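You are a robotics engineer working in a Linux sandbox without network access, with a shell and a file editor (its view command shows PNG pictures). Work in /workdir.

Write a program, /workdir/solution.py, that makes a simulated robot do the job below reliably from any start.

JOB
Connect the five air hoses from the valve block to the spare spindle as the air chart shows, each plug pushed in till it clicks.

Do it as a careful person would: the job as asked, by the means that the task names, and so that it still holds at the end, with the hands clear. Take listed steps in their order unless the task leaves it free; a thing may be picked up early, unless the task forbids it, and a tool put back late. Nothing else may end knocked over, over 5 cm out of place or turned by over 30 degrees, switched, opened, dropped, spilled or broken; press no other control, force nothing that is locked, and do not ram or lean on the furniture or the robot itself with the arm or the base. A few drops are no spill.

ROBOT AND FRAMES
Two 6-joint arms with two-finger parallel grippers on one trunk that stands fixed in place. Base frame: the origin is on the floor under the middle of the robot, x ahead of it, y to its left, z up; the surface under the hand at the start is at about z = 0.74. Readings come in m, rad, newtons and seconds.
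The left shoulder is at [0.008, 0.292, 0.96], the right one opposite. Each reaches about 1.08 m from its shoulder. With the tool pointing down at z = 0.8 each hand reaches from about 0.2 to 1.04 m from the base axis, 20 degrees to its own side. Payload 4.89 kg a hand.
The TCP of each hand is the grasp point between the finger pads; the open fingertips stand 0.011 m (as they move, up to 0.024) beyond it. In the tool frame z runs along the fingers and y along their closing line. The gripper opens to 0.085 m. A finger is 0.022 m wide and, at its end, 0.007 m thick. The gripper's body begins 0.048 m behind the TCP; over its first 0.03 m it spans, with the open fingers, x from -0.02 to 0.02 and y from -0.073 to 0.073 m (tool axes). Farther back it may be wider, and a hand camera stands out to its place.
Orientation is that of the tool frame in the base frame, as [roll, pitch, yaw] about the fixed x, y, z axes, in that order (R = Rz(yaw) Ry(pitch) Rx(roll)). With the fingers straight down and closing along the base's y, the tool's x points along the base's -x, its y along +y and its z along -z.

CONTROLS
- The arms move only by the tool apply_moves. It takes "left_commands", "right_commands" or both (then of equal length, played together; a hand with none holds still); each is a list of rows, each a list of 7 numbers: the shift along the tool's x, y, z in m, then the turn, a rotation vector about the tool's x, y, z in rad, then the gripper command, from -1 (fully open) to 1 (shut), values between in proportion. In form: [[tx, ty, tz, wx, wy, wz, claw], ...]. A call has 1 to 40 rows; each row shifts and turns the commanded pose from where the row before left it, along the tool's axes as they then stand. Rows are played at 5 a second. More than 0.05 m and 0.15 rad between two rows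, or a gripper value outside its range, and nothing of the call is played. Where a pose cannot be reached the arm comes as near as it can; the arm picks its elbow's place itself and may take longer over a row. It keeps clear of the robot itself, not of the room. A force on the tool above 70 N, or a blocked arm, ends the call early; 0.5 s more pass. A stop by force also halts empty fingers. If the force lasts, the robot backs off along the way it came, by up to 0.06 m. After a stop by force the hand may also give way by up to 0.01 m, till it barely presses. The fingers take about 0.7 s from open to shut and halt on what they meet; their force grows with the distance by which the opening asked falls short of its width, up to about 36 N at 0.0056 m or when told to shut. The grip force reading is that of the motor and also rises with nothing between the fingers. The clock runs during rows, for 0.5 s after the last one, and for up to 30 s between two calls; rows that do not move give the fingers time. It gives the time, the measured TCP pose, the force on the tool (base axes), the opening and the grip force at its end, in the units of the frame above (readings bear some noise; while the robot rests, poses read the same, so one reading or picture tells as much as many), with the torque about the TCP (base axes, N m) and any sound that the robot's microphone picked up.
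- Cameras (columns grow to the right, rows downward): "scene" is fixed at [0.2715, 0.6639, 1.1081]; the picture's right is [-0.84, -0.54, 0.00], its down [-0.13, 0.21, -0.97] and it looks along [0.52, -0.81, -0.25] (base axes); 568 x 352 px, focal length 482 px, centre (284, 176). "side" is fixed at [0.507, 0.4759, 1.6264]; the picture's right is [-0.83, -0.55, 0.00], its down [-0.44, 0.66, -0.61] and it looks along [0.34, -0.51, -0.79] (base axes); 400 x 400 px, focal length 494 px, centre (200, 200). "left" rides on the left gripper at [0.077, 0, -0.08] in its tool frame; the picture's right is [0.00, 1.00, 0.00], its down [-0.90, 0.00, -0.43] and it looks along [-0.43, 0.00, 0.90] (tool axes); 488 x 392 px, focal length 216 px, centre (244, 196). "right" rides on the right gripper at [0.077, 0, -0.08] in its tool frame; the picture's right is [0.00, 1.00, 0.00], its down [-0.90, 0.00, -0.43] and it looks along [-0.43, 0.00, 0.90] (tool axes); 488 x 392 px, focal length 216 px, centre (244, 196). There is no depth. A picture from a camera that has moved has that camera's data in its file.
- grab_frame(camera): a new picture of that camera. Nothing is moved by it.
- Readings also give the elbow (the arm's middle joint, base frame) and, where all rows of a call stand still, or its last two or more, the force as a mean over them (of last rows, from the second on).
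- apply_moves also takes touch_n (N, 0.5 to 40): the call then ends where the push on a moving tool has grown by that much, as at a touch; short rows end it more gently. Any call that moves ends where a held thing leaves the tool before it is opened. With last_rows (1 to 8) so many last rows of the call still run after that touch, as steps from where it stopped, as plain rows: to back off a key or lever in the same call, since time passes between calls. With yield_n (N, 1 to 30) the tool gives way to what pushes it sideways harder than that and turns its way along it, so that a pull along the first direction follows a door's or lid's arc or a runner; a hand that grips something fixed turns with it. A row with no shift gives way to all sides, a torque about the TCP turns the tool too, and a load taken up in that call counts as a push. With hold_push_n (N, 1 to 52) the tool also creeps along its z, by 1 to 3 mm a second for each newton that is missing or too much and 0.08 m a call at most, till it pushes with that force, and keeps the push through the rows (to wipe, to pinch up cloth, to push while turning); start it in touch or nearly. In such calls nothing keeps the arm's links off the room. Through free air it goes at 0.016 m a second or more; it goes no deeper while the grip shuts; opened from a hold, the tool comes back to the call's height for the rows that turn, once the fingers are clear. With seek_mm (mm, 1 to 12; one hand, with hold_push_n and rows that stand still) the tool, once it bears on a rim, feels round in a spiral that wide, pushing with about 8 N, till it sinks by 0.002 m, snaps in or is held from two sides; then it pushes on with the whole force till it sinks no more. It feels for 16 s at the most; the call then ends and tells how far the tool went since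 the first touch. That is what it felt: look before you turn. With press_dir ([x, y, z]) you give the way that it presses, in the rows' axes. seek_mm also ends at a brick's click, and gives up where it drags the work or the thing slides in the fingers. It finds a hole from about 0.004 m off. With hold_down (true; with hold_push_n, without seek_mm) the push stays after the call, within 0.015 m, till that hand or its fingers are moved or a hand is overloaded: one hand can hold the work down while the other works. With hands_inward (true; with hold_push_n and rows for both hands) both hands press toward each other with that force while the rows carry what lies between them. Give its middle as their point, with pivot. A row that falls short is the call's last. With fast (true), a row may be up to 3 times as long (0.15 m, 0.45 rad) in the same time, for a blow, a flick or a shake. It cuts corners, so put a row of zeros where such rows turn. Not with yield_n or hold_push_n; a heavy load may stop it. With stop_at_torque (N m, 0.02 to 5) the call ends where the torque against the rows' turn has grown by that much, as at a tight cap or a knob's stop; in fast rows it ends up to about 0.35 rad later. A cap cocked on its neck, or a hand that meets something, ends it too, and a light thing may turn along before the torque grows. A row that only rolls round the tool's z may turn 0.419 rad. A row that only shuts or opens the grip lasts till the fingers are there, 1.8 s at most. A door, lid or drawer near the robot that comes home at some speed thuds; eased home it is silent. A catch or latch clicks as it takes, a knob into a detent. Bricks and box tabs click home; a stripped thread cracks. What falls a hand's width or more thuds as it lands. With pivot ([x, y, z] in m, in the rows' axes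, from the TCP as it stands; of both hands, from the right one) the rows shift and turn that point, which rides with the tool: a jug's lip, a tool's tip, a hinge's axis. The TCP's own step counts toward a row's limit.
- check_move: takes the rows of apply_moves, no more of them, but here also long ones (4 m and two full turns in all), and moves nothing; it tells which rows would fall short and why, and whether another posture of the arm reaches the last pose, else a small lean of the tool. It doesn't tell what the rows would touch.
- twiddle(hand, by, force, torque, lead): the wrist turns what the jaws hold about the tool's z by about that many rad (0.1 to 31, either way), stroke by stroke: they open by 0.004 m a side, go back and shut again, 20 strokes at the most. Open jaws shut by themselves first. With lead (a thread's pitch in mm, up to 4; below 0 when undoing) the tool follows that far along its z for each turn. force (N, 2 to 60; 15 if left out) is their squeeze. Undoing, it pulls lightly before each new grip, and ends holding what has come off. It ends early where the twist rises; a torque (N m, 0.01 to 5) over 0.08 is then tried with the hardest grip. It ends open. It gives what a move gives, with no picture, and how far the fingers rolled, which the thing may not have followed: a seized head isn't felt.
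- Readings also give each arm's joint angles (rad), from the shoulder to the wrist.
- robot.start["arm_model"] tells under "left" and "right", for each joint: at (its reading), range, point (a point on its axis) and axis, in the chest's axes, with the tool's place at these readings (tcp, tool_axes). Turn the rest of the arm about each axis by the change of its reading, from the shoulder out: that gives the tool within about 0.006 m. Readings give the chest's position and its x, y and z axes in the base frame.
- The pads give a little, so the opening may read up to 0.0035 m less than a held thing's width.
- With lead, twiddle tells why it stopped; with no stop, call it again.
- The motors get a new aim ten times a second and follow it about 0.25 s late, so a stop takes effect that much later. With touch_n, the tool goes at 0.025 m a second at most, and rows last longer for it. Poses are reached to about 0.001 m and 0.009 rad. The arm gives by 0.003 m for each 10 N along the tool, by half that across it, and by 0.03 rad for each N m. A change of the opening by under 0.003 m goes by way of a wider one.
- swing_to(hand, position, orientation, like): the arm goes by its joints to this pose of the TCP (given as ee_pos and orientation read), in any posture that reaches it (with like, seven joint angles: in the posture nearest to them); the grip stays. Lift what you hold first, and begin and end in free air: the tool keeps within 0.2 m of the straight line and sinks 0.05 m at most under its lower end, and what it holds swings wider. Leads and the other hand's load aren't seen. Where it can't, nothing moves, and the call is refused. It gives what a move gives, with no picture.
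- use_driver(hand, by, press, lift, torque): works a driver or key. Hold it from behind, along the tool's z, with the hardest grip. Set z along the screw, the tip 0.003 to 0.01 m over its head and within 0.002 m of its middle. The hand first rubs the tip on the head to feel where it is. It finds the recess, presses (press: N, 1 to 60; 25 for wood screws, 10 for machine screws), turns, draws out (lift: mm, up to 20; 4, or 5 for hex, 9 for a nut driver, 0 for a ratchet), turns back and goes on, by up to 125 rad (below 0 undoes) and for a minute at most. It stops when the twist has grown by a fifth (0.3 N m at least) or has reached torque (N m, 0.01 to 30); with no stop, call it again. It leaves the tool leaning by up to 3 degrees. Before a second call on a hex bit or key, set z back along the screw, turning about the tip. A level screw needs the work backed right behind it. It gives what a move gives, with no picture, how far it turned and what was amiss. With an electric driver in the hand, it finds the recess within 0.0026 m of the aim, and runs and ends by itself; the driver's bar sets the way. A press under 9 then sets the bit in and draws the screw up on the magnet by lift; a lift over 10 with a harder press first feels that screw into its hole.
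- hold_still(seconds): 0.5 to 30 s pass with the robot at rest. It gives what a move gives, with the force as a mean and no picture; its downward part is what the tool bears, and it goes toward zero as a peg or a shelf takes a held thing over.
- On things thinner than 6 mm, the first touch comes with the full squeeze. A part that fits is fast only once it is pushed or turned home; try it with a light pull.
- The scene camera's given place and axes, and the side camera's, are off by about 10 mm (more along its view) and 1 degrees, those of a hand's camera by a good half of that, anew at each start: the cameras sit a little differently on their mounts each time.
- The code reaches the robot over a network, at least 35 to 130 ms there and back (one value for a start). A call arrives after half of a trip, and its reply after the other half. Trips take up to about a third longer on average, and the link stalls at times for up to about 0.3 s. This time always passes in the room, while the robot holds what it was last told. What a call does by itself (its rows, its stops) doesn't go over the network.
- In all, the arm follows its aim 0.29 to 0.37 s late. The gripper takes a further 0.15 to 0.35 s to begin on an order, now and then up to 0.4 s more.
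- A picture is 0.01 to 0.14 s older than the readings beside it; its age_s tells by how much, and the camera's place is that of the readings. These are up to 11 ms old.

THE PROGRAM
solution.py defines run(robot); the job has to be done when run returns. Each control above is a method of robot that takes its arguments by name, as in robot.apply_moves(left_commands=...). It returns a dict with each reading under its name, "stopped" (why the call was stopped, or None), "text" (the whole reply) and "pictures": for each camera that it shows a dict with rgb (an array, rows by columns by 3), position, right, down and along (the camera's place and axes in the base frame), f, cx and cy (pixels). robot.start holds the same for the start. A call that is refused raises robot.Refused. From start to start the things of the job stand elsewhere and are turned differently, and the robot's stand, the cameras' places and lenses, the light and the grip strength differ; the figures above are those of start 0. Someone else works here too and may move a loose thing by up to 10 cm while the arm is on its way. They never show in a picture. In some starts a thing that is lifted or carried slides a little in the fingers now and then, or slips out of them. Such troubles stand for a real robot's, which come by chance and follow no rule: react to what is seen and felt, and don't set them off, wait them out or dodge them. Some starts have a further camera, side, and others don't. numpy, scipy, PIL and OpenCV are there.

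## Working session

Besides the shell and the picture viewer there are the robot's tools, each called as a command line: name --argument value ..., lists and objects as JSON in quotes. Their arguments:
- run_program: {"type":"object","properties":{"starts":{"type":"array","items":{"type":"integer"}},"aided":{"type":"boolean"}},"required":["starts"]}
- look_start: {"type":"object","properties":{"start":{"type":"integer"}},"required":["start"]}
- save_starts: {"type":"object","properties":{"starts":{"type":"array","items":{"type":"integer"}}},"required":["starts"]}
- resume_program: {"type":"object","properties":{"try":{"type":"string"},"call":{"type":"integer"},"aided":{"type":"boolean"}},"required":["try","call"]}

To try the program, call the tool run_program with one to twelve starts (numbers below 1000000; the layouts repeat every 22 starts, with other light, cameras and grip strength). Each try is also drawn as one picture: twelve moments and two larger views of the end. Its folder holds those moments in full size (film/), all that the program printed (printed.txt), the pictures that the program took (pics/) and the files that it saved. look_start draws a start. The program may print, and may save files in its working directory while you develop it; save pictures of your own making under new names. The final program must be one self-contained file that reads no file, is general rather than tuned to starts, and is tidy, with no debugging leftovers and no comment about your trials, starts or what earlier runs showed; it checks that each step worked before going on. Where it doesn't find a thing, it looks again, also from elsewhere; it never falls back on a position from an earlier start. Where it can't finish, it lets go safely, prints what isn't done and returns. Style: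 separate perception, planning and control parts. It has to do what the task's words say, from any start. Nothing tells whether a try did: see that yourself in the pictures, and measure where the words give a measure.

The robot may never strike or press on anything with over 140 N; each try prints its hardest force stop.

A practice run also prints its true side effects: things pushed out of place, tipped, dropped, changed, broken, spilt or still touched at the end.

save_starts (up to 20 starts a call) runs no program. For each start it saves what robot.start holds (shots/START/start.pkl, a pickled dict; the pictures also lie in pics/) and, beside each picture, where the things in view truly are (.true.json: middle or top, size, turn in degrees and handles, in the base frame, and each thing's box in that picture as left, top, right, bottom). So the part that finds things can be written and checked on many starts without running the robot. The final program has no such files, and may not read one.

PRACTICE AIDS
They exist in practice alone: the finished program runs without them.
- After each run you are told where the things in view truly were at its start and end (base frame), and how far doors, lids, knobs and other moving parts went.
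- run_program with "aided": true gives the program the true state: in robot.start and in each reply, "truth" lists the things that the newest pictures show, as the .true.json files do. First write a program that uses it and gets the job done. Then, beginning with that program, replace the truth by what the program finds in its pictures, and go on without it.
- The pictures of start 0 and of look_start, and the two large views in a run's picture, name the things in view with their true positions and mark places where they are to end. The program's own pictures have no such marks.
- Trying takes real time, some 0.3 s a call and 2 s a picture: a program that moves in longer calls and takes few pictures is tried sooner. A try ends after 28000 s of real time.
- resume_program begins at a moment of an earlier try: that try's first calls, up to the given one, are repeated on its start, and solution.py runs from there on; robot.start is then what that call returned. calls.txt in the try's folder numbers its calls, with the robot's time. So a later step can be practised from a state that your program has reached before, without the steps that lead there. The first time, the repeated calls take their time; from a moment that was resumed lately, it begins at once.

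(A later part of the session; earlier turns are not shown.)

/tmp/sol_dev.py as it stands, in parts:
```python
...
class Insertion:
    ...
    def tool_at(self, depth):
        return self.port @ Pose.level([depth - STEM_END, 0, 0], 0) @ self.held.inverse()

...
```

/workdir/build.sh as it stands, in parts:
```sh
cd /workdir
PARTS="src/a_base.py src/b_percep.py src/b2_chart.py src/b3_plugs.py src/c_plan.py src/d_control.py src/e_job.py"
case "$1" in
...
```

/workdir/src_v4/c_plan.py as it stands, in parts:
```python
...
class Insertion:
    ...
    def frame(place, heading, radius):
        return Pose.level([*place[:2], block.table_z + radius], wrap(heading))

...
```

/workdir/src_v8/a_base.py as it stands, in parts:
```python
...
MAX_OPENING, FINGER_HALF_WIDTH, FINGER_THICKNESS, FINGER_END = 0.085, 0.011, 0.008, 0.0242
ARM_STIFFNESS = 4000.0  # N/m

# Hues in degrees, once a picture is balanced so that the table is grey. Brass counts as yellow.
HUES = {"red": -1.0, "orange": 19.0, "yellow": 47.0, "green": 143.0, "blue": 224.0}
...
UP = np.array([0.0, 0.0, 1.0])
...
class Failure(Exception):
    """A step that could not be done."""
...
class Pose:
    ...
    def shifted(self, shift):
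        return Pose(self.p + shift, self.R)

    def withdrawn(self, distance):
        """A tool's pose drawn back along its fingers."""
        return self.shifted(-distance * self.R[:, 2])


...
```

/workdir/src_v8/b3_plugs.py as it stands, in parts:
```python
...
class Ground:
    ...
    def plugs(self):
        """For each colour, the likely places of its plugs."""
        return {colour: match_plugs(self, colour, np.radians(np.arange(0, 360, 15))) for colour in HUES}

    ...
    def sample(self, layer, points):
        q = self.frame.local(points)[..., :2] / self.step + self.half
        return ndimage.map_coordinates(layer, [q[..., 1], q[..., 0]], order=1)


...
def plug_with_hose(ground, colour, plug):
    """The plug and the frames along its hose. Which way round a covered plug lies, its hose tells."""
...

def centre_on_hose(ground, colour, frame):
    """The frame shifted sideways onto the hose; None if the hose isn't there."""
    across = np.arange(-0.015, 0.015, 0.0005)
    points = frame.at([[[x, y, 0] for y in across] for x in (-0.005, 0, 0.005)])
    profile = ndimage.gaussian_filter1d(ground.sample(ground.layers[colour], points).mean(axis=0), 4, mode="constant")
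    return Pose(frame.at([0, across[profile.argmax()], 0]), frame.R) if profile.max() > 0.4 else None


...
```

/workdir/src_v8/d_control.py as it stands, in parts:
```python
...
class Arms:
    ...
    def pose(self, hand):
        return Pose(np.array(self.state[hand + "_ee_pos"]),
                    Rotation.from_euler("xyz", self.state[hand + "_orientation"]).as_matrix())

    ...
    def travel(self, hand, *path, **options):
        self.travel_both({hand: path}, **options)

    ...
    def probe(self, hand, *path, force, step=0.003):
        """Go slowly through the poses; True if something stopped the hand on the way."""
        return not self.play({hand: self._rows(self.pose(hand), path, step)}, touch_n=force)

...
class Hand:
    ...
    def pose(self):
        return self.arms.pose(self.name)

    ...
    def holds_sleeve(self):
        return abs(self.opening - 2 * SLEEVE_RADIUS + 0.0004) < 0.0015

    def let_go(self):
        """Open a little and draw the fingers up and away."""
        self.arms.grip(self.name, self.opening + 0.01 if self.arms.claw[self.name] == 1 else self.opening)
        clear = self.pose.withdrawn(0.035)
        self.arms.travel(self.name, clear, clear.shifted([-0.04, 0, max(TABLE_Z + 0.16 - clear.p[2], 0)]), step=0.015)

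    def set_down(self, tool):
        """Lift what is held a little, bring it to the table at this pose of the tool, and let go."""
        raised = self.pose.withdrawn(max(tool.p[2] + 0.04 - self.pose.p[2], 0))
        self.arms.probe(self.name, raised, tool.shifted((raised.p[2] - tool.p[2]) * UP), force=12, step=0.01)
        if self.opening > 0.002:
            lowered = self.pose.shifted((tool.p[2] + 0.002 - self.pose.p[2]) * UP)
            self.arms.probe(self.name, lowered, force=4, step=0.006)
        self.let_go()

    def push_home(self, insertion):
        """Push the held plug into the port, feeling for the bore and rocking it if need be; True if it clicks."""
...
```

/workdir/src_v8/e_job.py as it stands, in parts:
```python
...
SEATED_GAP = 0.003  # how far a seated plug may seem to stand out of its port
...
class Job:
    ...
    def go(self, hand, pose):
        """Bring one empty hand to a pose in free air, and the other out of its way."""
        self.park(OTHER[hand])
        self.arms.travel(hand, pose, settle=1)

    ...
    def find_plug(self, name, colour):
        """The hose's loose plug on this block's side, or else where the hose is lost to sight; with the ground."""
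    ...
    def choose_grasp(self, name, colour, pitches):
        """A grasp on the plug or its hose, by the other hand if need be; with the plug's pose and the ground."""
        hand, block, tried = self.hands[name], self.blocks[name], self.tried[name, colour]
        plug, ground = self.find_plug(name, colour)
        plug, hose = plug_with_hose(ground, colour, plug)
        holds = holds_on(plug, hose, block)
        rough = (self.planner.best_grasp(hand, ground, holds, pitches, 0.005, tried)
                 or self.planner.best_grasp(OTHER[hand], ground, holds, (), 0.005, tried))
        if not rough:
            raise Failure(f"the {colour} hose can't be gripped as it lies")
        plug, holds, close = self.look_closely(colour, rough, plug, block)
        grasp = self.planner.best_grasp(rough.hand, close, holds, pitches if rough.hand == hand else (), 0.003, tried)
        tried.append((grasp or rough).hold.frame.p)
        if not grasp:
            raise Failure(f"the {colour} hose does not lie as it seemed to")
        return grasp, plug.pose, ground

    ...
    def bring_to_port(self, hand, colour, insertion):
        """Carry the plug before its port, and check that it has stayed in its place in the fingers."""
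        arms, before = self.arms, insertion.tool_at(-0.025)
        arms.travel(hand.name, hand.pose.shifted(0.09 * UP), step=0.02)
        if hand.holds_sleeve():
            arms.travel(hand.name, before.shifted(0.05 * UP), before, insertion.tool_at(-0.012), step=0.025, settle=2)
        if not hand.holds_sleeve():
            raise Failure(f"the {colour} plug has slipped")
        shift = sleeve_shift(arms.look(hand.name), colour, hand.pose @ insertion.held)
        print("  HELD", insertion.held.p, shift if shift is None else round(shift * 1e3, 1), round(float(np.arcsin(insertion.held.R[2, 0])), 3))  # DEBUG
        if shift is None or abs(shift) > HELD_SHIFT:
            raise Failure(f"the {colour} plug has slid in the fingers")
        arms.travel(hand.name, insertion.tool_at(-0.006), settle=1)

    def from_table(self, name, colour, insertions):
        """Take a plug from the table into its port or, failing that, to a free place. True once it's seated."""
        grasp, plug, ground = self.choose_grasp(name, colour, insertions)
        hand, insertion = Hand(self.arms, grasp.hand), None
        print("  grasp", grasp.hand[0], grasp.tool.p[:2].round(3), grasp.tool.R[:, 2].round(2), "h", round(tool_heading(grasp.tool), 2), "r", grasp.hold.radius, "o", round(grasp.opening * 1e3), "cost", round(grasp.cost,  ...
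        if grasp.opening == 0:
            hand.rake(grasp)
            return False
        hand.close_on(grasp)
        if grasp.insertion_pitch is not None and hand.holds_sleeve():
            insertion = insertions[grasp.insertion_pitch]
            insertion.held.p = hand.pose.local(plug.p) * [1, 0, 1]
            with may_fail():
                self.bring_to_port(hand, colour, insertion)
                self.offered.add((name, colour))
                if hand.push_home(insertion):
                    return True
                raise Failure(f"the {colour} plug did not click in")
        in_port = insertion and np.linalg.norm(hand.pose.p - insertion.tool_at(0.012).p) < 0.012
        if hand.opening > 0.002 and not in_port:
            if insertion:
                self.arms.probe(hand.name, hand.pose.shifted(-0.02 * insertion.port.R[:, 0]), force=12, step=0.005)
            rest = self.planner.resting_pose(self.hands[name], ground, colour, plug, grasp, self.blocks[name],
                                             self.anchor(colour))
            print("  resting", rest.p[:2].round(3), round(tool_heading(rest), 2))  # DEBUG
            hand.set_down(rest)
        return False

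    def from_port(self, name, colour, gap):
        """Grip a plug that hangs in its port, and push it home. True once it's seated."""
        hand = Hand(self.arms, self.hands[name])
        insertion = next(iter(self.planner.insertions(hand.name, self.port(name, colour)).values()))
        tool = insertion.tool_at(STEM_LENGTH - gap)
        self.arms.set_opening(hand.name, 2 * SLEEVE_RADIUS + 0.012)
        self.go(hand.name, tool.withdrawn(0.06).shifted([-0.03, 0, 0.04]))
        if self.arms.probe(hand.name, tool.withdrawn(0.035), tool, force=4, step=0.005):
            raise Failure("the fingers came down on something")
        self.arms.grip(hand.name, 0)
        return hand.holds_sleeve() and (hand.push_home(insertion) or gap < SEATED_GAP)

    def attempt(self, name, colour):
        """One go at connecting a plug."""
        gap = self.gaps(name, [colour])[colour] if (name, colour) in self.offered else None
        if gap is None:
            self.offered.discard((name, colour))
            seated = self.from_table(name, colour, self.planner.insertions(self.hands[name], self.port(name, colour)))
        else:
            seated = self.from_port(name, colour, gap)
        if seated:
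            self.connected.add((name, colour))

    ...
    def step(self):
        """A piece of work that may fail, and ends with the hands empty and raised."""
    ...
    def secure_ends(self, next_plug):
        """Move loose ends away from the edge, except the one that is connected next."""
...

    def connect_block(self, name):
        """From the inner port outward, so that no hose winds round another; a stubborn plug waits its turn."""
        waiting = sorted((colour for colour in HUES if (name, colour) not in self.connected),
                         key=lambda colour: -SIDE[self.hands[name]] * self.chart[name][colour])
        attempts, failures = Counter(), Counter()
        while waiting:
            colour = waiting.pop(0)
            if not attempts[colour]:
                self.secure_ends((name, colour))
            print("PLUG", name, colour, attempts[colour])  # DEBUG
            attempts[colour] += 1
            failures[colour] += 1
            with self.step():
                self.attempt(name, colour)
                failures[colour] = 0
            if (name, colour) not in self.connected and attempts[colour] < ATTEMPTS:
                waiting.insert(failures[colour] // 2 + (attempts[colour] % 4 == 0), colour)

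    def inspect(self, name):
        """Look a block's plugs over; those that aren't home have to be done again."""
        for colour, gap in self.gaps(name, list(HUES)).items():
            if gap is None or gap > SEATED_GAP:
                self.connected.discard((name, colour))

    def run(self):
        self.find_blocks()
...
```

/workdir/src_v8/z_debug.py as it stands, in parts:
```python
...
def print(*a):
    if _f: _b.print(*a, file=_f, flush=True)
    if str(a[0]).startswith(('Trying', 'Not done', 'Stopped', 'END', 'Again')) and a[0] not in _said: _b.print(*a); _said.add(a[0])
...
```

View /workdir/v/a.png

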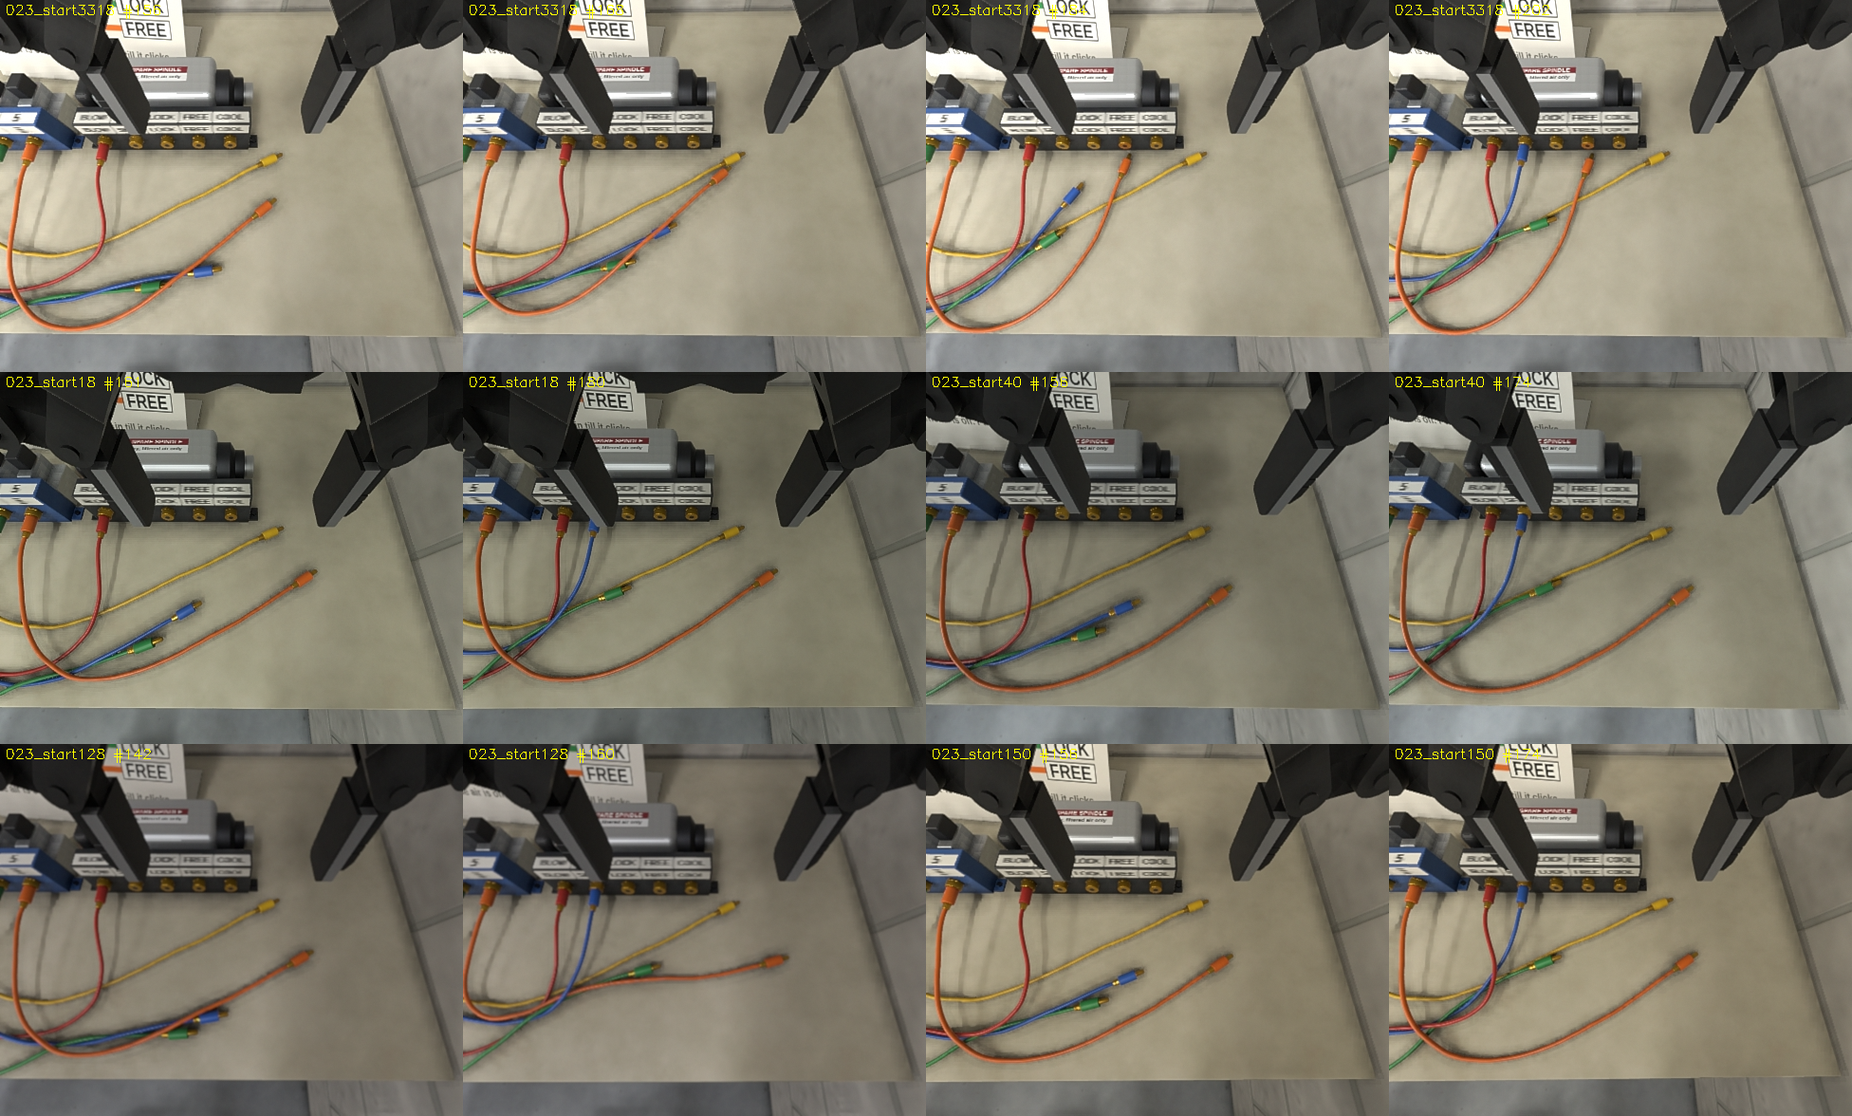

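```bash
cd /workdir; grep -h "touch_n': 12" runs/0[12]*/debug.txt | python3 -c "
import sys,re,numpy as np
v=[(np.linalg.norm(eval(re.search(r'F (\[.*?\])',l).group(1))),'stopped' in l) for l in sys.stdin]
print(len(v),sum(s for _,s in v),np.percentile([a for a,_ in v],[50,90,95,99]).round(1),sorted(round(float(a),1) for a,_ in v)[-12:])"
python3 - <<'E'
import re
def sub(path, old, new):
    s=open(path).read(); assert s.count(old)==1,(path,old,s.count(old)); open(path,'w').write(s.replace(old,new))
sub('src/a_base.py','ARM_STIFFNESS = 4000.0  # N/m\n','ARM_STIFFNESS = 4000.0  # N/m\nSAFE_PULL = 6.0  # N; a hose pulled this hard leaves seated plugs in their ports\n')
sub('src/b3_plugs.py','''def centre_on_hose(''','''def rides_on(ground, colour, hose):
    """Whether a loose end of this colour lies across the start of a hose, which would drag it along."""
    places = np.reshape([frame.p for frame in hose[:38]], (-1, 3))
    crossings = places[ground.sample(ground.layers[colour], places) > 0.6]
    return any(plug.score > 0.5 and 0.025 < np.linalg.norm(crossing - plug.pose.p) < 0.09
               for plug, crossing in product(ground.plugs[colour], crossings))


def centre_on_hose(''')
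sub('src/d_control.py','''    def let_go(self):''','''    def carry(self, *path):
        """Take a plug through the poses, ready to stop if its hose is caught."""
        stopped = self.arms.probe(self.name, *path, force=SAFE_PULL, step=0.02)
        if not self.holds_sleeve():
            raise Failure("the plug has slipped")
        if stopped:
            raise Failure("the hose is caught")

    def let_go(self):''')
sub('src/d_control.py','''        """Lift what is held a little, bring it to the table at this pose of the tool, and let go."""
        raised = self.pose.withdrawn(max(tool.p[2] + 0.04 - self.pose.p[2], 0))
        self.arms.probe(self.name, raised, tool.shifted((raised.p[2] - tool.p[2]) * UP), force=12, step=0.01)
''','''        """Bring what is held low over the table to this pose of the tool, lower it and let go."""
        raised = self.pose.withdrawn(tool.p[2] + 0.04 - self.pose.p[2])
        self.arms.probe(self.name, raised, tool.shifted((raised.p[2] - tool.p[2]) * UP), force=SAFE_PULL, step=0.01)
''')
sub('src/e_job.py','''        arms.travel(hand.name, hand.pose.shifted(0.09 * UP), step=0.02)
        if hand.holds_sleeve():
            arms.travel(hand.name, before.shifted(0.05 * UP), before, insertion.tool_at(-0.012), step=0.025, settle=2)
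        if not hand.holds_sleeve():
            raise Failure(f"the {colour} plug has slipped")
''','''        hand.carry(hand.pose.shifted(0.09 * UP))
        hand.carry(before.shifted(0.05 * UP), before, insertion.tool_at(-0.012))
''')
sub('src/e_job.py','''        in_port = insertion and np.linalg.norm(hand.pose.p - insertion.tool_at(0.012).p) < 0.012
        if hand.opening > 0.002 and not in_port:
            if insertion:
''','''        from_seat = np.linalg.norm(hand.pose.p - insertion.tool_at(0.012).p) if insertion else np.inf
        if hand.opening > 0.002 and from_seat > 0.012:
            if from_seat < 0.03:
''')
sub('src/e_job.py','''        if not rough:
            raise Failure''','''        if not rough:
            tried.append(plug.pose.p)
            raise Failure''')
sub('src/e_job.py','''        return hand.holds_sleeve() and (hand.push_home(insertion) or gap < SEATED_GAP)
''','''        if not hand.holds_sleeve():
            raise Failure(f"the {colour} plug is not in its port")
        self.offered.add((name, colour))
        return hand.push_home(insertion) or gap < SEATED_GAP
''')
sub('src/e_job.py','''        if gap is None:
            self.offered.discard((name, colour))
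''','''        self.offered.discard((name, colour))
        if gap is None:
''')
sub('src/e_job.py','''                self.connected.discard((name, colour))
''','''                self.connected.discard((name, colour))
                self.offered.add((name, colour))
''')
sub('src/e_job.py','''    def connect_block(self, name):''','''    def uppermost_first(self, name, first, second):
        """Two colours in their order, unless the second one's loose end lies on the first one's hose."""
        with self.step():
            plug, ground = self.find_plug(name, first)
            if rides_on(ground, second, plug_with_hose(ground, first, plug)[1]):
                print("PLUG swap", first, second)  # DEBUG
                first, second = second, first
        return first, second

    def connect_block(self, name):''')
sub('src/e_job.py','''            colour = waiting.pop(0)
            if not attempts[colour]:
                self.secure_ends((name, colour))
''','''            if not attempts[waiting[0]]:
                self.secure_ends((name, waiting[0]))
                if len(waiting) > 1 and not attempts[waiting[1]]:
                    waiting[:2] = self.uppermost_first(name, *waiting[:2])
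            colour = waiting.pop(0)
''')
E
sh build.sh; grep -n "carry\|bring_to_port\|travel" src/z_fault.py; cat src/z_fault.py
```

```text
209 3 [1.  1.6 2.  5.6] [1.9, 2.0, 2.1, 2.3, 2.3, 2.5, 2.8, 2.8, 3.2, 5.8, 7.3, 8.5]
11:_bring = Job.bring_to_port
19:        arms.travel(hand.name, lift, step=0.02)
24:        arms.travel(hand.name, mid, step=0.025)
30:Job.bring_to_port = _bring_faulty


# ---- FAULT INJECTION (test build only)
MODE = ("drop",)
_state = {}
def _rng(job):
    if 'rng' not in _state:
        _state['rng'] = np.random.default_rng(int(abs(job.arms.robot.start['left_ee_pos'][0]) * 1e4))
        _state['drops'] = Counter()
    return _state['rng']
_bring = Job.bring_to_port
def _bring_faulty(self, hand, colour, insertion):
    rng = _rng(self)
    if "drop" in MODE and rng.random() < 0.45 and _state['drops'][hand.name, colour] < 2:
        _state['drops'][hand.name, colour] += 1
        arms, f = self.arms, rng.uniform(-0.15, 1.3)
        lift, before = hand.pose.shifted(0.09 * UP), insertion.tool_at(-0.025)
        goal = before.shifted(0.05 * UP)
        arms.travel(hand.name, lift, step=0.02)
        g = float(np.clip(f, 0, 1))
        mid = Pose(lift.p + g * (goal.p - lift.p), lift.R @ Rotation.from_rotvec(g * Rotation.from_matrix(lift.R.T @ goal.R).as_rotvec()).as_matrix())
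        if f > 1:
            mid = mid.shifted(-(f - 1) / 0.3 * 0.05 * UP)
        arms.travel(hand.name, mid, step=0.025)
        arms.grip(hand.name, 0.035)
        arms.grip(hand.name, 0)
        print("  INJECT drop", colour, round(f, 2), hand.opening)
        raise Failure("injected drop")
    return _bring(self, hand, colour, insertion)
Job.bring_to_port = _bring_faulty

_connect = Job.connect_block
def _connect_faulty(self, name):
    rng = _rng(self)
    if "edge" in MODE and name == "spindle" and 'edge' not in _state:
        _state['edge'] = True
        colour = list(HUES)[rng.integers(5)]
        block = self.blocks["spindle"]
        keep = Planner.resting_pose
        def over(planner, hand, ground, colour, plug, grasp, block, anchor):
            spot = block.frame.at([-BENCH_FRONT - 0.06, 0.0, 0]); spot[2] = plug.p[2]
            spot[1] = max(plug.p[1], anchor[1] - 0.38)
            return Pose.level(spot, plug.heading) @ (plug.inverse() @ grasp.tool)
        Planner.resting_pose = over
        print("PLUG INJECT edge", colour)
        with self.step():
            self.from_table("spindle", colour, insertions={})
        Planner.resting_pose = keep
        self.tried.clear()
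    return _connect(self, name)
Job.connect_block = _connect_faulty
```

run_program --starts '[172,194,216,238,260,282,304,326,348,370,392,414]'

```text
start 172: the program ran to its end; ended at 635 s after 278 calls; force stops 0; side effects: none; picture: runs/024_start172/film.png
truly, at the start (base frame, m): green air hose middle [0.667, 0.01, 0.744]; green hose plug middle [0.671, 0.344, 0.748], turned 0.0 degrees; green hose plug middle [0.661, -0.323, 0.748], turned 178.0 degrees; blue air hose middle [0.649, -0.107, 0.744]; blue hose plug middle [0.66, 0.215, 0.748], turned 177.0 degrees; blue hose plug middle [0.639, -0.428, 0.748], turned -1.0 degrees; orange air hose middle [0.746, -0.021, 0.744]; orange hose plug middle [0.746, 0.313, 0.748], turned 1.0 degrees; orange hose plug middle [0.744, -0.354, 0.748], turned 179.0 degrees; red air hose middle [0.763, -0.113, 0.744]; red hose plug middle [0.761, 0.208, 0.748], turned 180.0 degrees; red hose plug middle [0.768, -0.435, 0.748], turned 2.0 degrees; yellow air hose middle [0.824, -0.049, 0.744]; yellow hose plug middle [0.8, 0.284, 0.748], turned 5.0 degrees; yellow hose plug middle [0.846, -0.382, 0.748], turned -177.0 degrees
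truly, at the end (base frame, m): green air hose middle [0.711, -0.073, 0.762]; green hose plug middle [0.864, 0.031, 0.782], turned -89.0 degrees; green hose plug middle [0.864, -0.255, 0.782], turned -91.0 degrees; blue air hose middle [0.729, -0.021, 0.762]; blue hose plug middle [0.864, 0.193, 0.782], turned -89.0 degrees; blue hose plug middle [0.864, -0.201, 0.782], turned -89.0 degrees; orange air hose middle [0.753, -0.145, 0.767]; orange hose plug middle [0.864, -0.023, 0.782], turned -90.0 degrees; orange hose plug middle [0.864, -0.309, 0.782], turned -91.0 degrees; red air hose middle [0.71, -0.006, 0.757]; red hose plug middle [0.864, 0.139, 0.782], turned -86.0 degrees; red hose plug middle [0.864, -0.147, 0.782], turned -92.0 degrees; yellow air hose middle [0.736, -0.134, 0.758]; yellow hose plug middle [0.864, 0.085, 0.782], turned -88.0 degrees; yellow hose plug middle [0.864, -0.363, 0.782], turned -91.0 degrees
Trying again: the fingers shut on nothing.
END t 634.5 calls 278 cpu 83

start 194: the program ran to its end; ended at 628 s after 290 calls; force stops 0; side effects: none; picture: runs/024_start194/film.png
truly, at the start (base frame, m): green air hose middle [0.667, 0.01, 0.744]; green hose plug middle [0.671, 0.344, 0.748], turned 0.0 degrees; green hose plug middle [0.661, -0.323, 0.748], turned 178.0 degrees; blue air hose middle [0.649, -0.107, 0.744]; blue hose plug middle [0.66, 0.215, 0.748], turned 177.0 degrees; blue hose plug middle [0.639, -0.428, 0.748], turned -1.0 degrees; orange air hose middle [0.746, -0.021, 0.744]; orange hose plug middle [0.746, 0.313, 0.748], turned 1.0 degrees; orange hose plug middle [0.744, -0.354, 0.748], turned 179.0 degrees; red air hose middle [0.763, -0.113, 0.744]; red hose plug middle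 [0.761, 0.208, 0.748], turned 180.0 degrees; red hose plug middle [0.768, -0.435, 0.748], turned 2.0 degrees; yellow air hose middle [0.824, -0.049, 0.744]; yellow hose plug middle [0.8, 0.284, 0.748], turned 5.0 degrees; yellow hose plug middle [0.846, -0.382, 0.748], turned -177.0 degrees
truly, at the end (base frame, m): green air hose middle [0.718, -0.076, 0.76]; green hose plug middle [0.864, 0.031, 0.782], turned -89.0 degrees; green hose plug middle [0.864, -0.255, 0.782], turned -90.0 degrees; blue air hose middle [0.726, -0.011, 0.761]; blue hose plug middle [0.864, 0.193, 0.782], turned -88.0 degrees; blue hose plug middle [0.864, -0.201, 0.782], turned -90.0 degrees; orange air hose middle [0.702, -0.164, 0.76]; orange hose plug middle [0.864, -0.023, 0.782], turned -89.0 degrees; orange hose plug middle [0.864, -0.309, 0.782], turned -90.0 degrees; red air hose middle [0.71, -0.007, 0.756]; red hose plug middle [0.864, 0.139, 0.782], turned 84.0 degrees; red hose plug middle [0.864, -0.147, 0.782], turned -94.0 degrees; yellow air hose middle [0.736, -0.136, 0.757]; yellow hose plug middle [0.864, 0.085, 0.782], turned -87.0 degrees; yellow hose plug middle [0.864, -0.363, 0.782], turned -90.0 degrees
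END t 627.6 calls 290 cpu 82

start 216: the program ran to its end; ended at 654 s after 280 calls; force stops 0; side effects: none; picture: runs/024_start216/film.png
truly, at the start (base frame, m): green air hose middle [0.667, 0.01, 0.744]; green hose plug middle [0.671, 0.344, 0.748], turned 0.0 degrees; green hose plug middle [0.661, -0.323, 0.748], turned 178.0 degrees; blue air hose middle [0.649, -0.107, 0.744]; blue hose plug middle [0.66, 0.215, 0.748], turned 177.0 degrees; blue hose plug middle [0.639, -0.428, 0.748], turned -1.0 degrees; orange air hose middle [0.746, -0.021, 0.744]; orange hose plug middle [0.746, 0.313, 0.748], turned 1.0 degrees; orange hose plug middle [0.744, -0.354, 0.748], turned 179.0 degrees; red air hose middle [0.763, -0.113, 0.744]; red hose plug middle [0.761, 0.208, 0.748], turned 180.0 degrees; red hose plug middle [0.768, -0.435, 0.748], turned 2.0 degrees; yellow air hose middle [0.824, -0.049, 0.744]; yellow hose plug middle [0.8, 0.284, 0.748], turned 5.0 degrees; yellow hose plug middle [0.846, -0.382, 0.748], turned -177.0 degrees
truly, at the end (base frame, m): green air hose middle [0.71, -0.073, 0.762]; green hose plug middle [0.864, 0.031, 0.782], turned -89.0 degrees; green hose plug middle [0.864, -0.255, 0.782], turned -91.0 degrees; blue air hose middle [0.732, -0.024, 0.763]; blue hose plug middle [0.864, 0.193, 0.782], turned -88.0 degrees; blue hose plug middle [0.864, -0.201, 0.782], turned -86.0 degrees; orange air hose middle [0.702, -0.161, 0.76]; orange hose plug middle [0.864, -0.023, 0.782], turned -89.0 degrees; orange hose plug middle [0.864, -0.309, 0.782], turned -91.0 degrees; red air hose middle [0.711, -0.01, 0.756]; red hose plug middle [0.864, 0.139, 0.782], turned 74.0 degrees; red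 hose plug middle [0.864, -0.147, 0.782], turned -93.0 degrees; yellow air hose middle [0.736, -0.131, 0.758]; yellow hose plug middle [0.864, 0.085, 0.782], turned -88.0 degrees; yellow hose plug middle [0.864, -0.363, 0.782], turned -89.0 degrees
END t 654.1 calls 280 cpu 88

start 238: the program ran to its end; ended at 1360 s after 652 calls; force stops 0; side effects: none; picture: runs/024_start238/film.png
truly, at the start (base frame, m): green air hose middle [0.667, 0.01, 0.744]; green hose plug middle [0.671, 0.344, 0.748], turned 0.0 degrees; green hose plug middle [0.661, -0.323, 0.748], turned 178.0 degrees; blue air hose middle [0.649, -0.107, 0.744]; blue hose plug middle [0.66, 0.215, 0.748], turned 177.0 degrees; blue hose plug middle [0.639, -0.428, 0.748], turned -1.0 degrees; orange air hose middle [0.746, -0.021, 0.744]; orange hose plug middle [0.746, 0.313, 0.748], turned 1.0 degrees; orange hose plug middle [0.744, -0.354, 0.748], turned 179.0 degrees; red air hose middle [0.763, -0.113, 0.744]; red hose plug middle [0.761, 0.208, 0.748], turned 180.0 degrees; red hose plug middle [0.768, -0.435, 0.748], turned 2.0 degrees; yellow air hose middle [0.824, -0.049, 0.744]; yellow hose plug middle [0.8, 0.284, 0.748], turned 5.0 degrees; yellow hose plug middle [0.846, -0.382, 0.748], turned -177.0 degrees
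truly, at the end (base frame, m): green air hose middle [0.703, -0.105, 0.76]; green hose plug middle [0.864, 0.031, 0.782], turned -88.0 degrees; green hose plug middle [0.864, -0.255, 0.782], turned -84.0 degrees; blue air hose middle [0.727, -0.005, 0.761]; blue hose plug middle [0.864, 0.193, 0.782], turned -88.0 degrees; blue hose plug middle [0.864, -0.201, 0.782], turned -91.0 degrees; orange air hose middle [0.622, -0.086, 0.662]; orange hose plug middle [0.864, -0.023, 0.782], turned -92.0 degrees; orange hose plug middle [0.545, -0.116, 0.379], turned -172.0 degrees; red air hose middle [0.711, 0.006, 0.756]; red hose plug middle [0.864, 0.139, 0.782], turned 87.0 degrees; red hose plug middle [0.864, -0.147, 0.781], turned -102.0 degrees; yellow air hose middle [0.734, -0.141, 0.757]; yellow hose plug middle [0.864, 0.085, 0.782], turned -87.0 degrees; yellow hose plug middle [0.864, -0.363, 0.782], turned -92.0 degrees
Trying again: the orange hose does not lie as it seemed to.
Trying again: the fingers shut on nothing.
Not done: the orange hose is not connected to the spindle.
END t 1359.5 calls 652 cpu 267

start 260: the program ran to its end; ended at 544 s after 244 calls; force stops 0; side effects: none; picture: runs/024_start260/film.png
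truly, at the start (base frame, m): green air hose middle [0.667, 0.01, 0.744]; green hose plug middle [0.671, 0.344, 0.748], turned 0.0 degrees; green hose plug middle [0.661, -0.323, 0.748], turned 178.0 degrees; blue air hose middle [0.649, -0.107, 0.744]; blue hose plug middle [0.66, 0.215, 0.748], turned 177.0 degrees; blue hose plug middle [0.639, -0.428, 0.748], turned -1.0 degrees; orange air hose middle [0.746, -0.021, 0.744]; orange hose plug middle [0.746, 0.313, 0.748], turned 1.0 degrees; orange hose plug middle [0.744, -0.354, 0.748], turned 179.0 degrees; red air hose middle [0.763, -0.113, 0.744]; red hose plug middle [0.761, 0.208, 0.748], turned 180.0 degrees; red hose plug middle [0.768, -0.435, 0.748], turned 2.0 degrees; yellow air hose middle [0.824, -0.049, 0.744]; yellow hose plug middle [0.8, 0.284, 0.748], turned 5.0 degrees; yellow hose plug middle [0.846, -0.382, 0.748], turned -177.0 degrees
truly, at the end (base frame, m): green air hose middle [0.71, -0.075, 0.763]; green hose plug middle [0.864, 0.031, 0.782], turned -90.0 degrees; green hose plug middle [0.864, -0.255, 0.782], turned -92.0 degrees; blue air hose middle [0.729, -0.022, 0.765]; blue hose plug middle [0.864, 0.193, 0.782], turned -88.0 degrees; blue hose plug middle [0.864, -0.201, 0.782], turned -90.0 degrees; orange air hose middle [0.704, -0.163, 0.758]; orange hose plug middle [0.864, -0.023, 0.782], turned -90.0 degrees; orange hose plug middle [0.864, -0.309, 0.782], turned -90.0 degrees; red air hose middle [0.71, -0.007, 0.757]; red hose plug middle [0.864, 0.139, 0.782], turned 83.0 degrees; red hose plug middle [0.864, -0.147, 0.781], turned -101.0 degrees; yellow air hose middle [0.734, -0.137, 0.758]; yellow hose plug middle [0.864, 0.085, 0.782], turned -89.0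 degrees; yellow hose plug middle [0.864, -0.363, 0.782], turned -89.0 degrees
END t 544.5 calls 244 cpu 78

start 282: the program ran to its end; ended at 596 s after 256 calls; force stops 0; side effects: none; picture: runs/024_start282/film.png
truly, at the start (base frame, m): green air hose middle [0.667, 0.01, 0.744]; green hose plug middle [0.671, 0.344, 0.748], turned 0.0 degrees; green hose plug middle [0.661, -0.323, 0.748], turned 178.0 degrees; blue air hose middle [0.649, -0.107, 0.744]; blue hose plug middle [0.66, 0.215, 0.748], turned 177.0 degrees; blue hose plug middle [0.639, -0.428, 0.748], turned -1.0 degrees; orange air hose middle [0.746, -0.021, 0.744]; orange hose plug middle [0.746, 0.313, 0.748], turned 1.0 degrees; orange hose plug middle [0.744, -0.354, 0.748], turned 179.0 degrees; red air hose middle [0.763, -0.113, 0.744]; red hose plug middle [0.761, 0.208, 0.748], turned 180.0 degrees; red hose plug middle [0.768, -0.435, 0.748], turned 2.0 degrees; yellow air hose middle [0.824, -0.049, 0.744]; yellow hose plug middle [0.8, 0.284, 0.748], turned 5.0 degrees; yellow hose plug middle [0.846, -0.382, 0.748], turned -177.0 degrees
truly, at the end (base frame, m): green air hose middle [0.713, -0.07, 0.762]; green hose plug middle [0.864, 0.031, 0.782], turned -88.0 degrees; green hose plug middle [0.864, -0.255, 0.782], turned -93.0 degrees; blue air hose middle [0.73, -0.02, 0.761]; blue hose plug middle [0.864, 0.193, 0.782], turned -88.0 degrees; blue hose plug middle [0.864, -0.201, 0.782], turned -89.0 degrees; orange air hose middle [0.725, -0.146, 0.763]; orange hose plug middle [0.864, -0.023, 0.782], turned -90.0 degrees; orange hose plug middle [0.864, -0.309, 0.782], turned -88.0 degrees; red air hose middle [0.711, -0.01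, 0.756]; red hose plug middle [0.864, 0.139, 0.782], turned 82.0 degrees; red hose plug middle [0.864, -0.147, 0.782], turned -96.0 degrees; yellow air hose middle [0.736, -0.139, 0.758]; yellow hose plug middle [0.864, 0.085, 0.782], turned -86.0 degrees; yellow hose plug middle [0.864, -0.363, 0.782], turned -93.0 degrees
END t 596.1 calls 256 cpu 76

start 304: the program ran to its end; ended at 569 s after 244 calls; force stops 0; side effects: none; picture: runs/024_start304/film.png
truly, at the start (base frame, m): green air hose middle [0.667, 0.01, 0.744]; green hose plug middle [0.671, 0.344, 0.748], turned 0.0 degrees; green hose plug middle [0.661, -0.323, 0.748], turned 178.0 degrees; blue air hose middle [0.649, -0.107, 0.744]; blue hose plug middle [0.66, 0.215, 0.748], turned 177.0 degrees; blue hose plug middle [0.639, -0.428, 0.748], turned -1.0 degrees; orange air hose middle [0.746, -0.021, 0.744]; orange hose plug middle [0.746, 0.313, 0.748], turned 1.0 degrees; orange hose plug middle [0.744, -0.354, 0.748], turned 179.0 degrees; red air hose middle [0.763, -0.113, 0.744]; red hose plug middle [0.761, 0.208, 0.748], turned 180.0 degrees; red hose plug middle [0.768, -0.435, 0.748], turned 2.0 degrees; yellow air hose middle [0.824, -0.049, 0.744]; yellow hose plug middle [0.8, 0.284, 0.748], turned 5.0 degrees; yellow hose plug middle [0.846, -0.382, 0.748], turned -177.0 degrees
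truly, at the end (base frame, m): green air hose middle [0.71, -0.074, 0.763]; green hose plug middle [0.864, 0.031, 0.782], turned -89.0 degrees; green hose plug middle [0.864, -0.255, 0.782], turned -91.0 degrees; blue air hose middle [0.729, -0.022, 0.765]; blue hose plug middle [0.864, 0.193, 0.782], turned -89.0 degrees; blue hose plug middle [0.864, -0.201, 0.782], turned -90.0 degrees; orange air hose middle [0.703, -0.167, 0.758]; orange hose plug middle [0.864, -0.023, 0.782], turned -90.0 degrees; orange hose plug middle [0.864, -0.309, 0.782], turned -90.0 degrees; red air hose middle [0.711, -0.009, 0.757]; red hose plug middle [0.864, 0.139, 0.782], turned 84.0 degrees; red hose plug middle [0.864, -0.147, 0.782], turned -93.0 degrees; yellow air hose middle [0.734, -0.138, 0.757]; yellow hose plug middle [0.864, 0.085, 0.782], turned -87.0 degrees; yellow hose plug middle [0.864, -0.363, 0.782], turned -90.0 degrees
END t 568.8 calls 244 cpu 76

start 326: the program ran to its end; ended at 625 s after 270 calls; force stops 0; side effects: none; picture: runs/024_start326/film.png
truly, at the start (base frame, m): green air hose middle [0.667, 0.01, 0.744]; green hose plug middle [0.671, 0.344, 0.748], turned 0.0 degrees; green hose plug middle [0.661, -0.323, 0.748], turned 178.0 degrees; blue air hose middle [0.649, -0.107, 0.744]; blue hose plug middle [0.66, 0.215, 0.748], turned 177.0 degrees; blue hose plug middle [0.639, -0.428, 0.748], turned -1.0 degrees; orange air hose middle [0.746, -0.021, 0.744]; orange hose plug middle [0.746, 0.313, 0.748], turned 1.0 degrees; orange hose plug middle [0.744, -0.354, 0.748], turned 179.0 degrees; red air hose middle [0.763, -0.113, 0.744]; red hose plug middle [0.761, 0.208, 0.748], turned 180.0 degrees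; red hose plug middle [0.768, -0.435, 0.748], turned 2.0 degrees; yellow air hose middle [0.824, -0.049, 0.744]; yellow hose plug middle [0.8, 0.284, 0.748], turned 5.0 degrees; yellow hose plug middle [0.846, -0.382, 0.748], turned -177.0 degrees
truly, at the end (base frame, m): green air hose middle [0.71, -0.073, 0.762]; green hose plug middle [0.864, 0.031, 0.782], turned -89.0 degrees; green hose plug middle [0.864, -0.255, 0.782], turned -90.0 degrees; blue air hose middle [0.731, -0.023, 0.763]; blue hose plug middle [0.864, 0.193, 0.782], turned -89.0 degrees; blue hose plug middle [0.864, -0.201, 0.782], turned -89.0 degrees; orange air hose middle [0.702, -0.159, 0.761]; orange hose plug middle [0.864, -0.023, 0.782], turned -90.0 degrees; orange hose plug middle [0.864, -0.309, 0.782], turned -89.0 degrees; red air hose middle [0.711, -0.01, 0.756]; red hose plug middle [0.864, 0.139, 0.782], turned 84.0 degrees; red hose plug middle [0.864, -0.147, 0.782], turned -93.0 degrees; yellow air hose middle [0.736, -0.134, 0.758]; yellow hose plug middle [0.864, 0.085, 0.782], turned -85.0 degrees; yellow hose plug middle [0.864, -0.363, 0.782], turned -89.0 degrees
END t 625.3 calls 270 cpu 80

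start 348: the program ran to its end; ended at 1150 s after 517 calls; force stops 0; side effects: none; picture: runs/024_start348/film.png
truly, at the start (base frame, m): green air hose middle [0.667, 0.01, 0.744]; green hose plug middle [0.671, 0.344, 0.748], turned 0.0 degrees; green hose plug middle [0.661, -0.323, 0.748], turned 178.0 degrees; blue air hose middle [0.649, -0.107, 0.744]; blue hose plug middle [0.66, 0.215, 0.748], turned 177.0 degrees; blue hose plug middle [0.639, -0.428, 0.748], turned -1.0 degrees; orange air hose middle [0.746, -0.021, 0.744]; orange hose plug middle [0.746, 0.313, 0.748], turned 1.0 degrees; orange hose plug middle [0.744, -0.354, 0.748], turned 179.0 degrees; red air hose middle [0.763, -0.113, 0.744]; red hose plug middle [0.761, 0.208, 0.748], turned 180.0 degrees; red hose plug middle [0.768, -0.435, 0.748], turned 2.0 degrees; yellow air hose middle [0.824, -0.049, 0.744]; yellow hose plug middle [0.8, 0.284, 0.748], turned 5.0 degrees; yellow hose plug middle [0.846, -0.382, 0.748], turned -177.0 degrees
truly, at the end (base frame, m): green air hose middle [0.753, -0.106, 0.767]; green hose plug middle [0.864, 0.031, 0.782], turned 53.0 degrees; green hose plug middle [0.864, -0.255, 0.782], turned -91.0 degrees; blue air hose middle [0.726, -0.001, 0.761]; blue hose plug middle [0.864, 0.193, 0.782], turned -89.0 degrees; blue hose plug middle [0.864, -0.2, 0.782], turned -93.0 degrees; orange air hose middle [0.704, -0.151, 0.759]; orange hose plug middle [0.864, -0.023, 0.782], turned -87.0 degrees; orange hose plug middle [0.864, -0.309, 0.782], turned -92.0 degrees; red air hose middle [0.711, -0.005, 0.756]; red hose plug middle [0.864, 0.139, 0.782], turned 81.0 degrees; red hose plug middle [0.864, -0.147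, 0.781], turned -103.0 degrees; yellow air hose middle [0.735, -0.138, 0.757]; yellow hose plug middle [0.864, 0.085, 0.782], turned -85.0 degrees; yellow hose plug middle [0.864, -0.363, 0.782], turned -91.0 degrees
Trying again: the fingers shut on nothing.
Trying again: the green hose does not lie as it seemed to.
Trying again: the green plug has slid in the fingers.
Trying again: the fingers came down on something.
Trying again: the orange plug did not click in.
Trying again: the orange plug is not in its port.
Trying again: the orange hose does not lie as it seemed to.
END t 1150.1 calls 517 cpu 167

start 370: the program ran to its end; ended at 568 s after 254 calls; force stops 0; side effects: none; picture: runs/024_start370/film.png
truly, at the start (base frame, m): green air hose middle [0.667, 0.01, 0.744]; green hose plug middle [0.671, 0.344, 0.748], turned 0.0 degrees; green hose plug middle [0.661, -0.323, 0.748], turned 178.0 degrees; blue air hose middle [0.649, -0.107, 0.744]; blue hose plug middle [0.66, 0.215, 0.748], turned 177.0 degrees; blue hose plug middle [0.639, -0.428, 0.748], turned -1.0 degrees; orange air hose middle [0.746, -0.021, 0.744]; orange hose plug middle [0.746, 0.313, 0.748], turned 1.0 degrees; orange hose plug middle [0.744, -0.354, 0.748], turned 179.0 degrees; red air hose middle [0.763, -0.113, 0.744]; red hose plug middle [0.761, 0.208, 0.748], turned 180.0 degrees; red hose plug middle [0.768, -0.435, 0.748], turned 2.0 degrees; yellow air hose middle [0.824, -0.049, 0.744]; yellow hose plug middle [0.8, 0.284, 0.748], turned 5.0 degrees; yellow hose plug middle [0.846, -0.382, 0.748], turned -177.0 degrees
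truly, at the end (base frame, m): green air hose middle [0.71, -0.074, 0.763]; green hose plug middle [0.864, 0.031, 0.782], turned -89.0 degrees; green hose plug middle [0.864, -0.255, 0.782], turned -91.0 degrees; blue air hose middle [0.729, -0.022, 0.765]; blue hose plug middle [0.864, 0.192, 0.782], turned -88.0 degrees; blue hose plug middle [0.864, -0.201, 0.782], turned -90.0 degrees; orange air hose middle [0.703, -0.166, 0.758]; orange hose plug middle [0.864, -0.023, 0.782], turned -89.0 degrees; orange hose plug middle [0.864, -0.309, 0.782], turned -90.0 degrees; red air hose middle [0.71, -0.008, 0.757]; red hose plug middle [0.864, 0.139, 0.782], turned 40.0 degrees; red hose plug middle [0.864, -0.147, 0.782], turned -92.0 degrees; yellow air hose middle [0.734, -0.138, 0.758]; yellow hose plug middle [0.864, 0.085, 0.782], turned -87.0 degrees; yellow hose plug middle [0.864, -0.363, 0.782], turned -90.0 degrees
Trying again: the fingers shut on nothing.
END t 567.9 calls 254 cpu 78

start 392: the program ran to its end; ended at 623 s after 268 calls; force stops 0; side effects: none; picture: runs/024_start392/film.png
truly, at the start (base frame, m): green air hose middle [0.667, 0.01, 0.744]; green hose plug middle [0.671, 0.344, 0.748], turned 0.0 degrees; green hose plug middle [0.661, -0.323, 0.748], turned 178.0 degrees; blue air hose middle [0.649, -0.107, 0.744]; blue hose plug middle [0.66, 0.215, 0.748], turned 177.0 degrees; blue hose plug middle [0.639, -0.428, 0.748], turned -1.0 degrees; orange air hose middle [0.746, -0.021, 0.744]; orange hose plug middle [0.746, 0.313, 0.748], turned 1.0 degrees; orange hose plug middle [0.744, -0.354, 0.748], turned 179.0 degrees; red air hose middle [0.763, -0.113, 0.744]; red hose plug middle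 [0.761, 0.208, 0.748], turned 180.0 degrees; red hose plug middle [0.768, -0.435, 0.748], turned 2.0 degrees; yellow air hose middle [0.824, -0.049, 0.744]; yellow hose plug middle [0.8, 0.284, 0.748], turned 5.0 degrees; yellow hose plug middle [0.846, -0.382, 0.748], turned -177.0 degrees
truly, at the end (base frame, m): green air hose middle [0.71, -0.073, 0.762]; green hose plug middle [0.864, 0.031, 0.782], turned -89.0 degrees; green hose plug middle [0.864, -0.255, 0.782], turned -89.0 degrees; blue air hose middle [0.731, -0.023, 0.762]; blue hose plug middle [0.864, 0.193, 0.782], turned -87.0 degrees; blue hose plug middle [0.864, -0.201, 0.782], turned -87.0 degrees; orange air hose middle [0.702, -0.162, 0.76]; orange hose plug middle [0.864, -0.023, 0.782], turned -89.0 degrees; orange hose plug middle [0.864, -0.309, 0.782], turned -89.0 degrees; red air hose middle [0.712, -0.011, 0.756]; red hose plug middle [0.864, 0.139, 0.782], turned 75.0 degrees; red hose plug middle [0.864, -0.147, 0.782], turned -94.0 degrees; yellow air hose middle [0.736, -0.13, 0.758]; yellow hose plug middle [0.864, 0.085, 0.782], turned -87.0 degrees; yellow hose plug middle [0.864, -0.363, 0.782], turned -91.0 degrees
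Trying again: the fingers shut on nothing.
END t 623.2 calls 268 cpu 81

start 414: the program ran to its end; ended at 552 s after 246 calls; force stops 0; side effects: none; picture: runs/024_start414/film.png
truly, at the start (base frame, m): green air hose middle [0.667, 0.01, 0.744]; green hose plug middle [0.671, 0.344, 0.748], turned 0.0 degrees; green hose plug middle [0.661, -0.323, 0.748], turned 178.0 degrees; blue air hose middle [0.649, -0.107, 0.744]; blue hose plug middle [0.66, 0.215, 0.748], turned 177.0 degrees; blue hose plug middle [0.639, -0.428, 0.748], turned -1.0 degrees; orange air hose middle [0.746, -0.021, 0.744]; orange hose plug middle [0.746, 0.313, 0.748], turned 1.0 degrees; orange hose plug middle [0.744, -0.354, 0.748], turned 179.0 degrees; red air hose middle [0.763, -0.113, 0.744]; red hose plug middle [0.761, 0.208, 0.748], turned 180.0 degrees; red hose plug middle [0.768, -0.435, 0.748], turned 2.0 degrees; yellow air hose middle [0.824, -0.049, 0.744]; yellow hose plug middle [0.8, 0.284, 0.748], turned 5.0 degrees; yellow hose plug middle [0.846, -0.382, 0.748], turned -177.0 degrees
truly, at the end (base frame, m): green air hose middle [0.73, -0.052, 0.759]; green hose plug middle [0.864, 0.031, 0.782], turned -89.0 degrees; green hose plug middle [0.864, -0.254, 0.782], turned -94.0 degrees; blue air hose middle [0.759, -0.045, 0.763]; blue hose plug middle [0.864, 0.192, 0.782], turned -85.0 degrees; blue hose plug middle [0.864, -0.201, 0.782], turned -87.0 degrees; orange air hose middle [0.74, -0.14, 0.759]; orange hose plug middle [0.864, -0.023, 0.782], turned -90.0 degrees; orange hose plug middle [0.864, -0.309, 0.782], turned -89.0 degrees; red air hose middle [0.747, -0.06, 0.757]; red hose plug middle [0.864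, 0.139, 0.782], turned -76.0 degrees; red hose plug middle [0.864, -0.147, 0.782], turned -90.0 degrees; yellow air hose middle [0.735, -0.144, 0.755]; yellow hose plug middle [0.864, 0.085, 0.782], turned -84.0 degrees; yellow hose plug middle [0.864, -0.363, 0.782], turned -95.0 degrees
END t 551.8 calls 246 cpu 75
```

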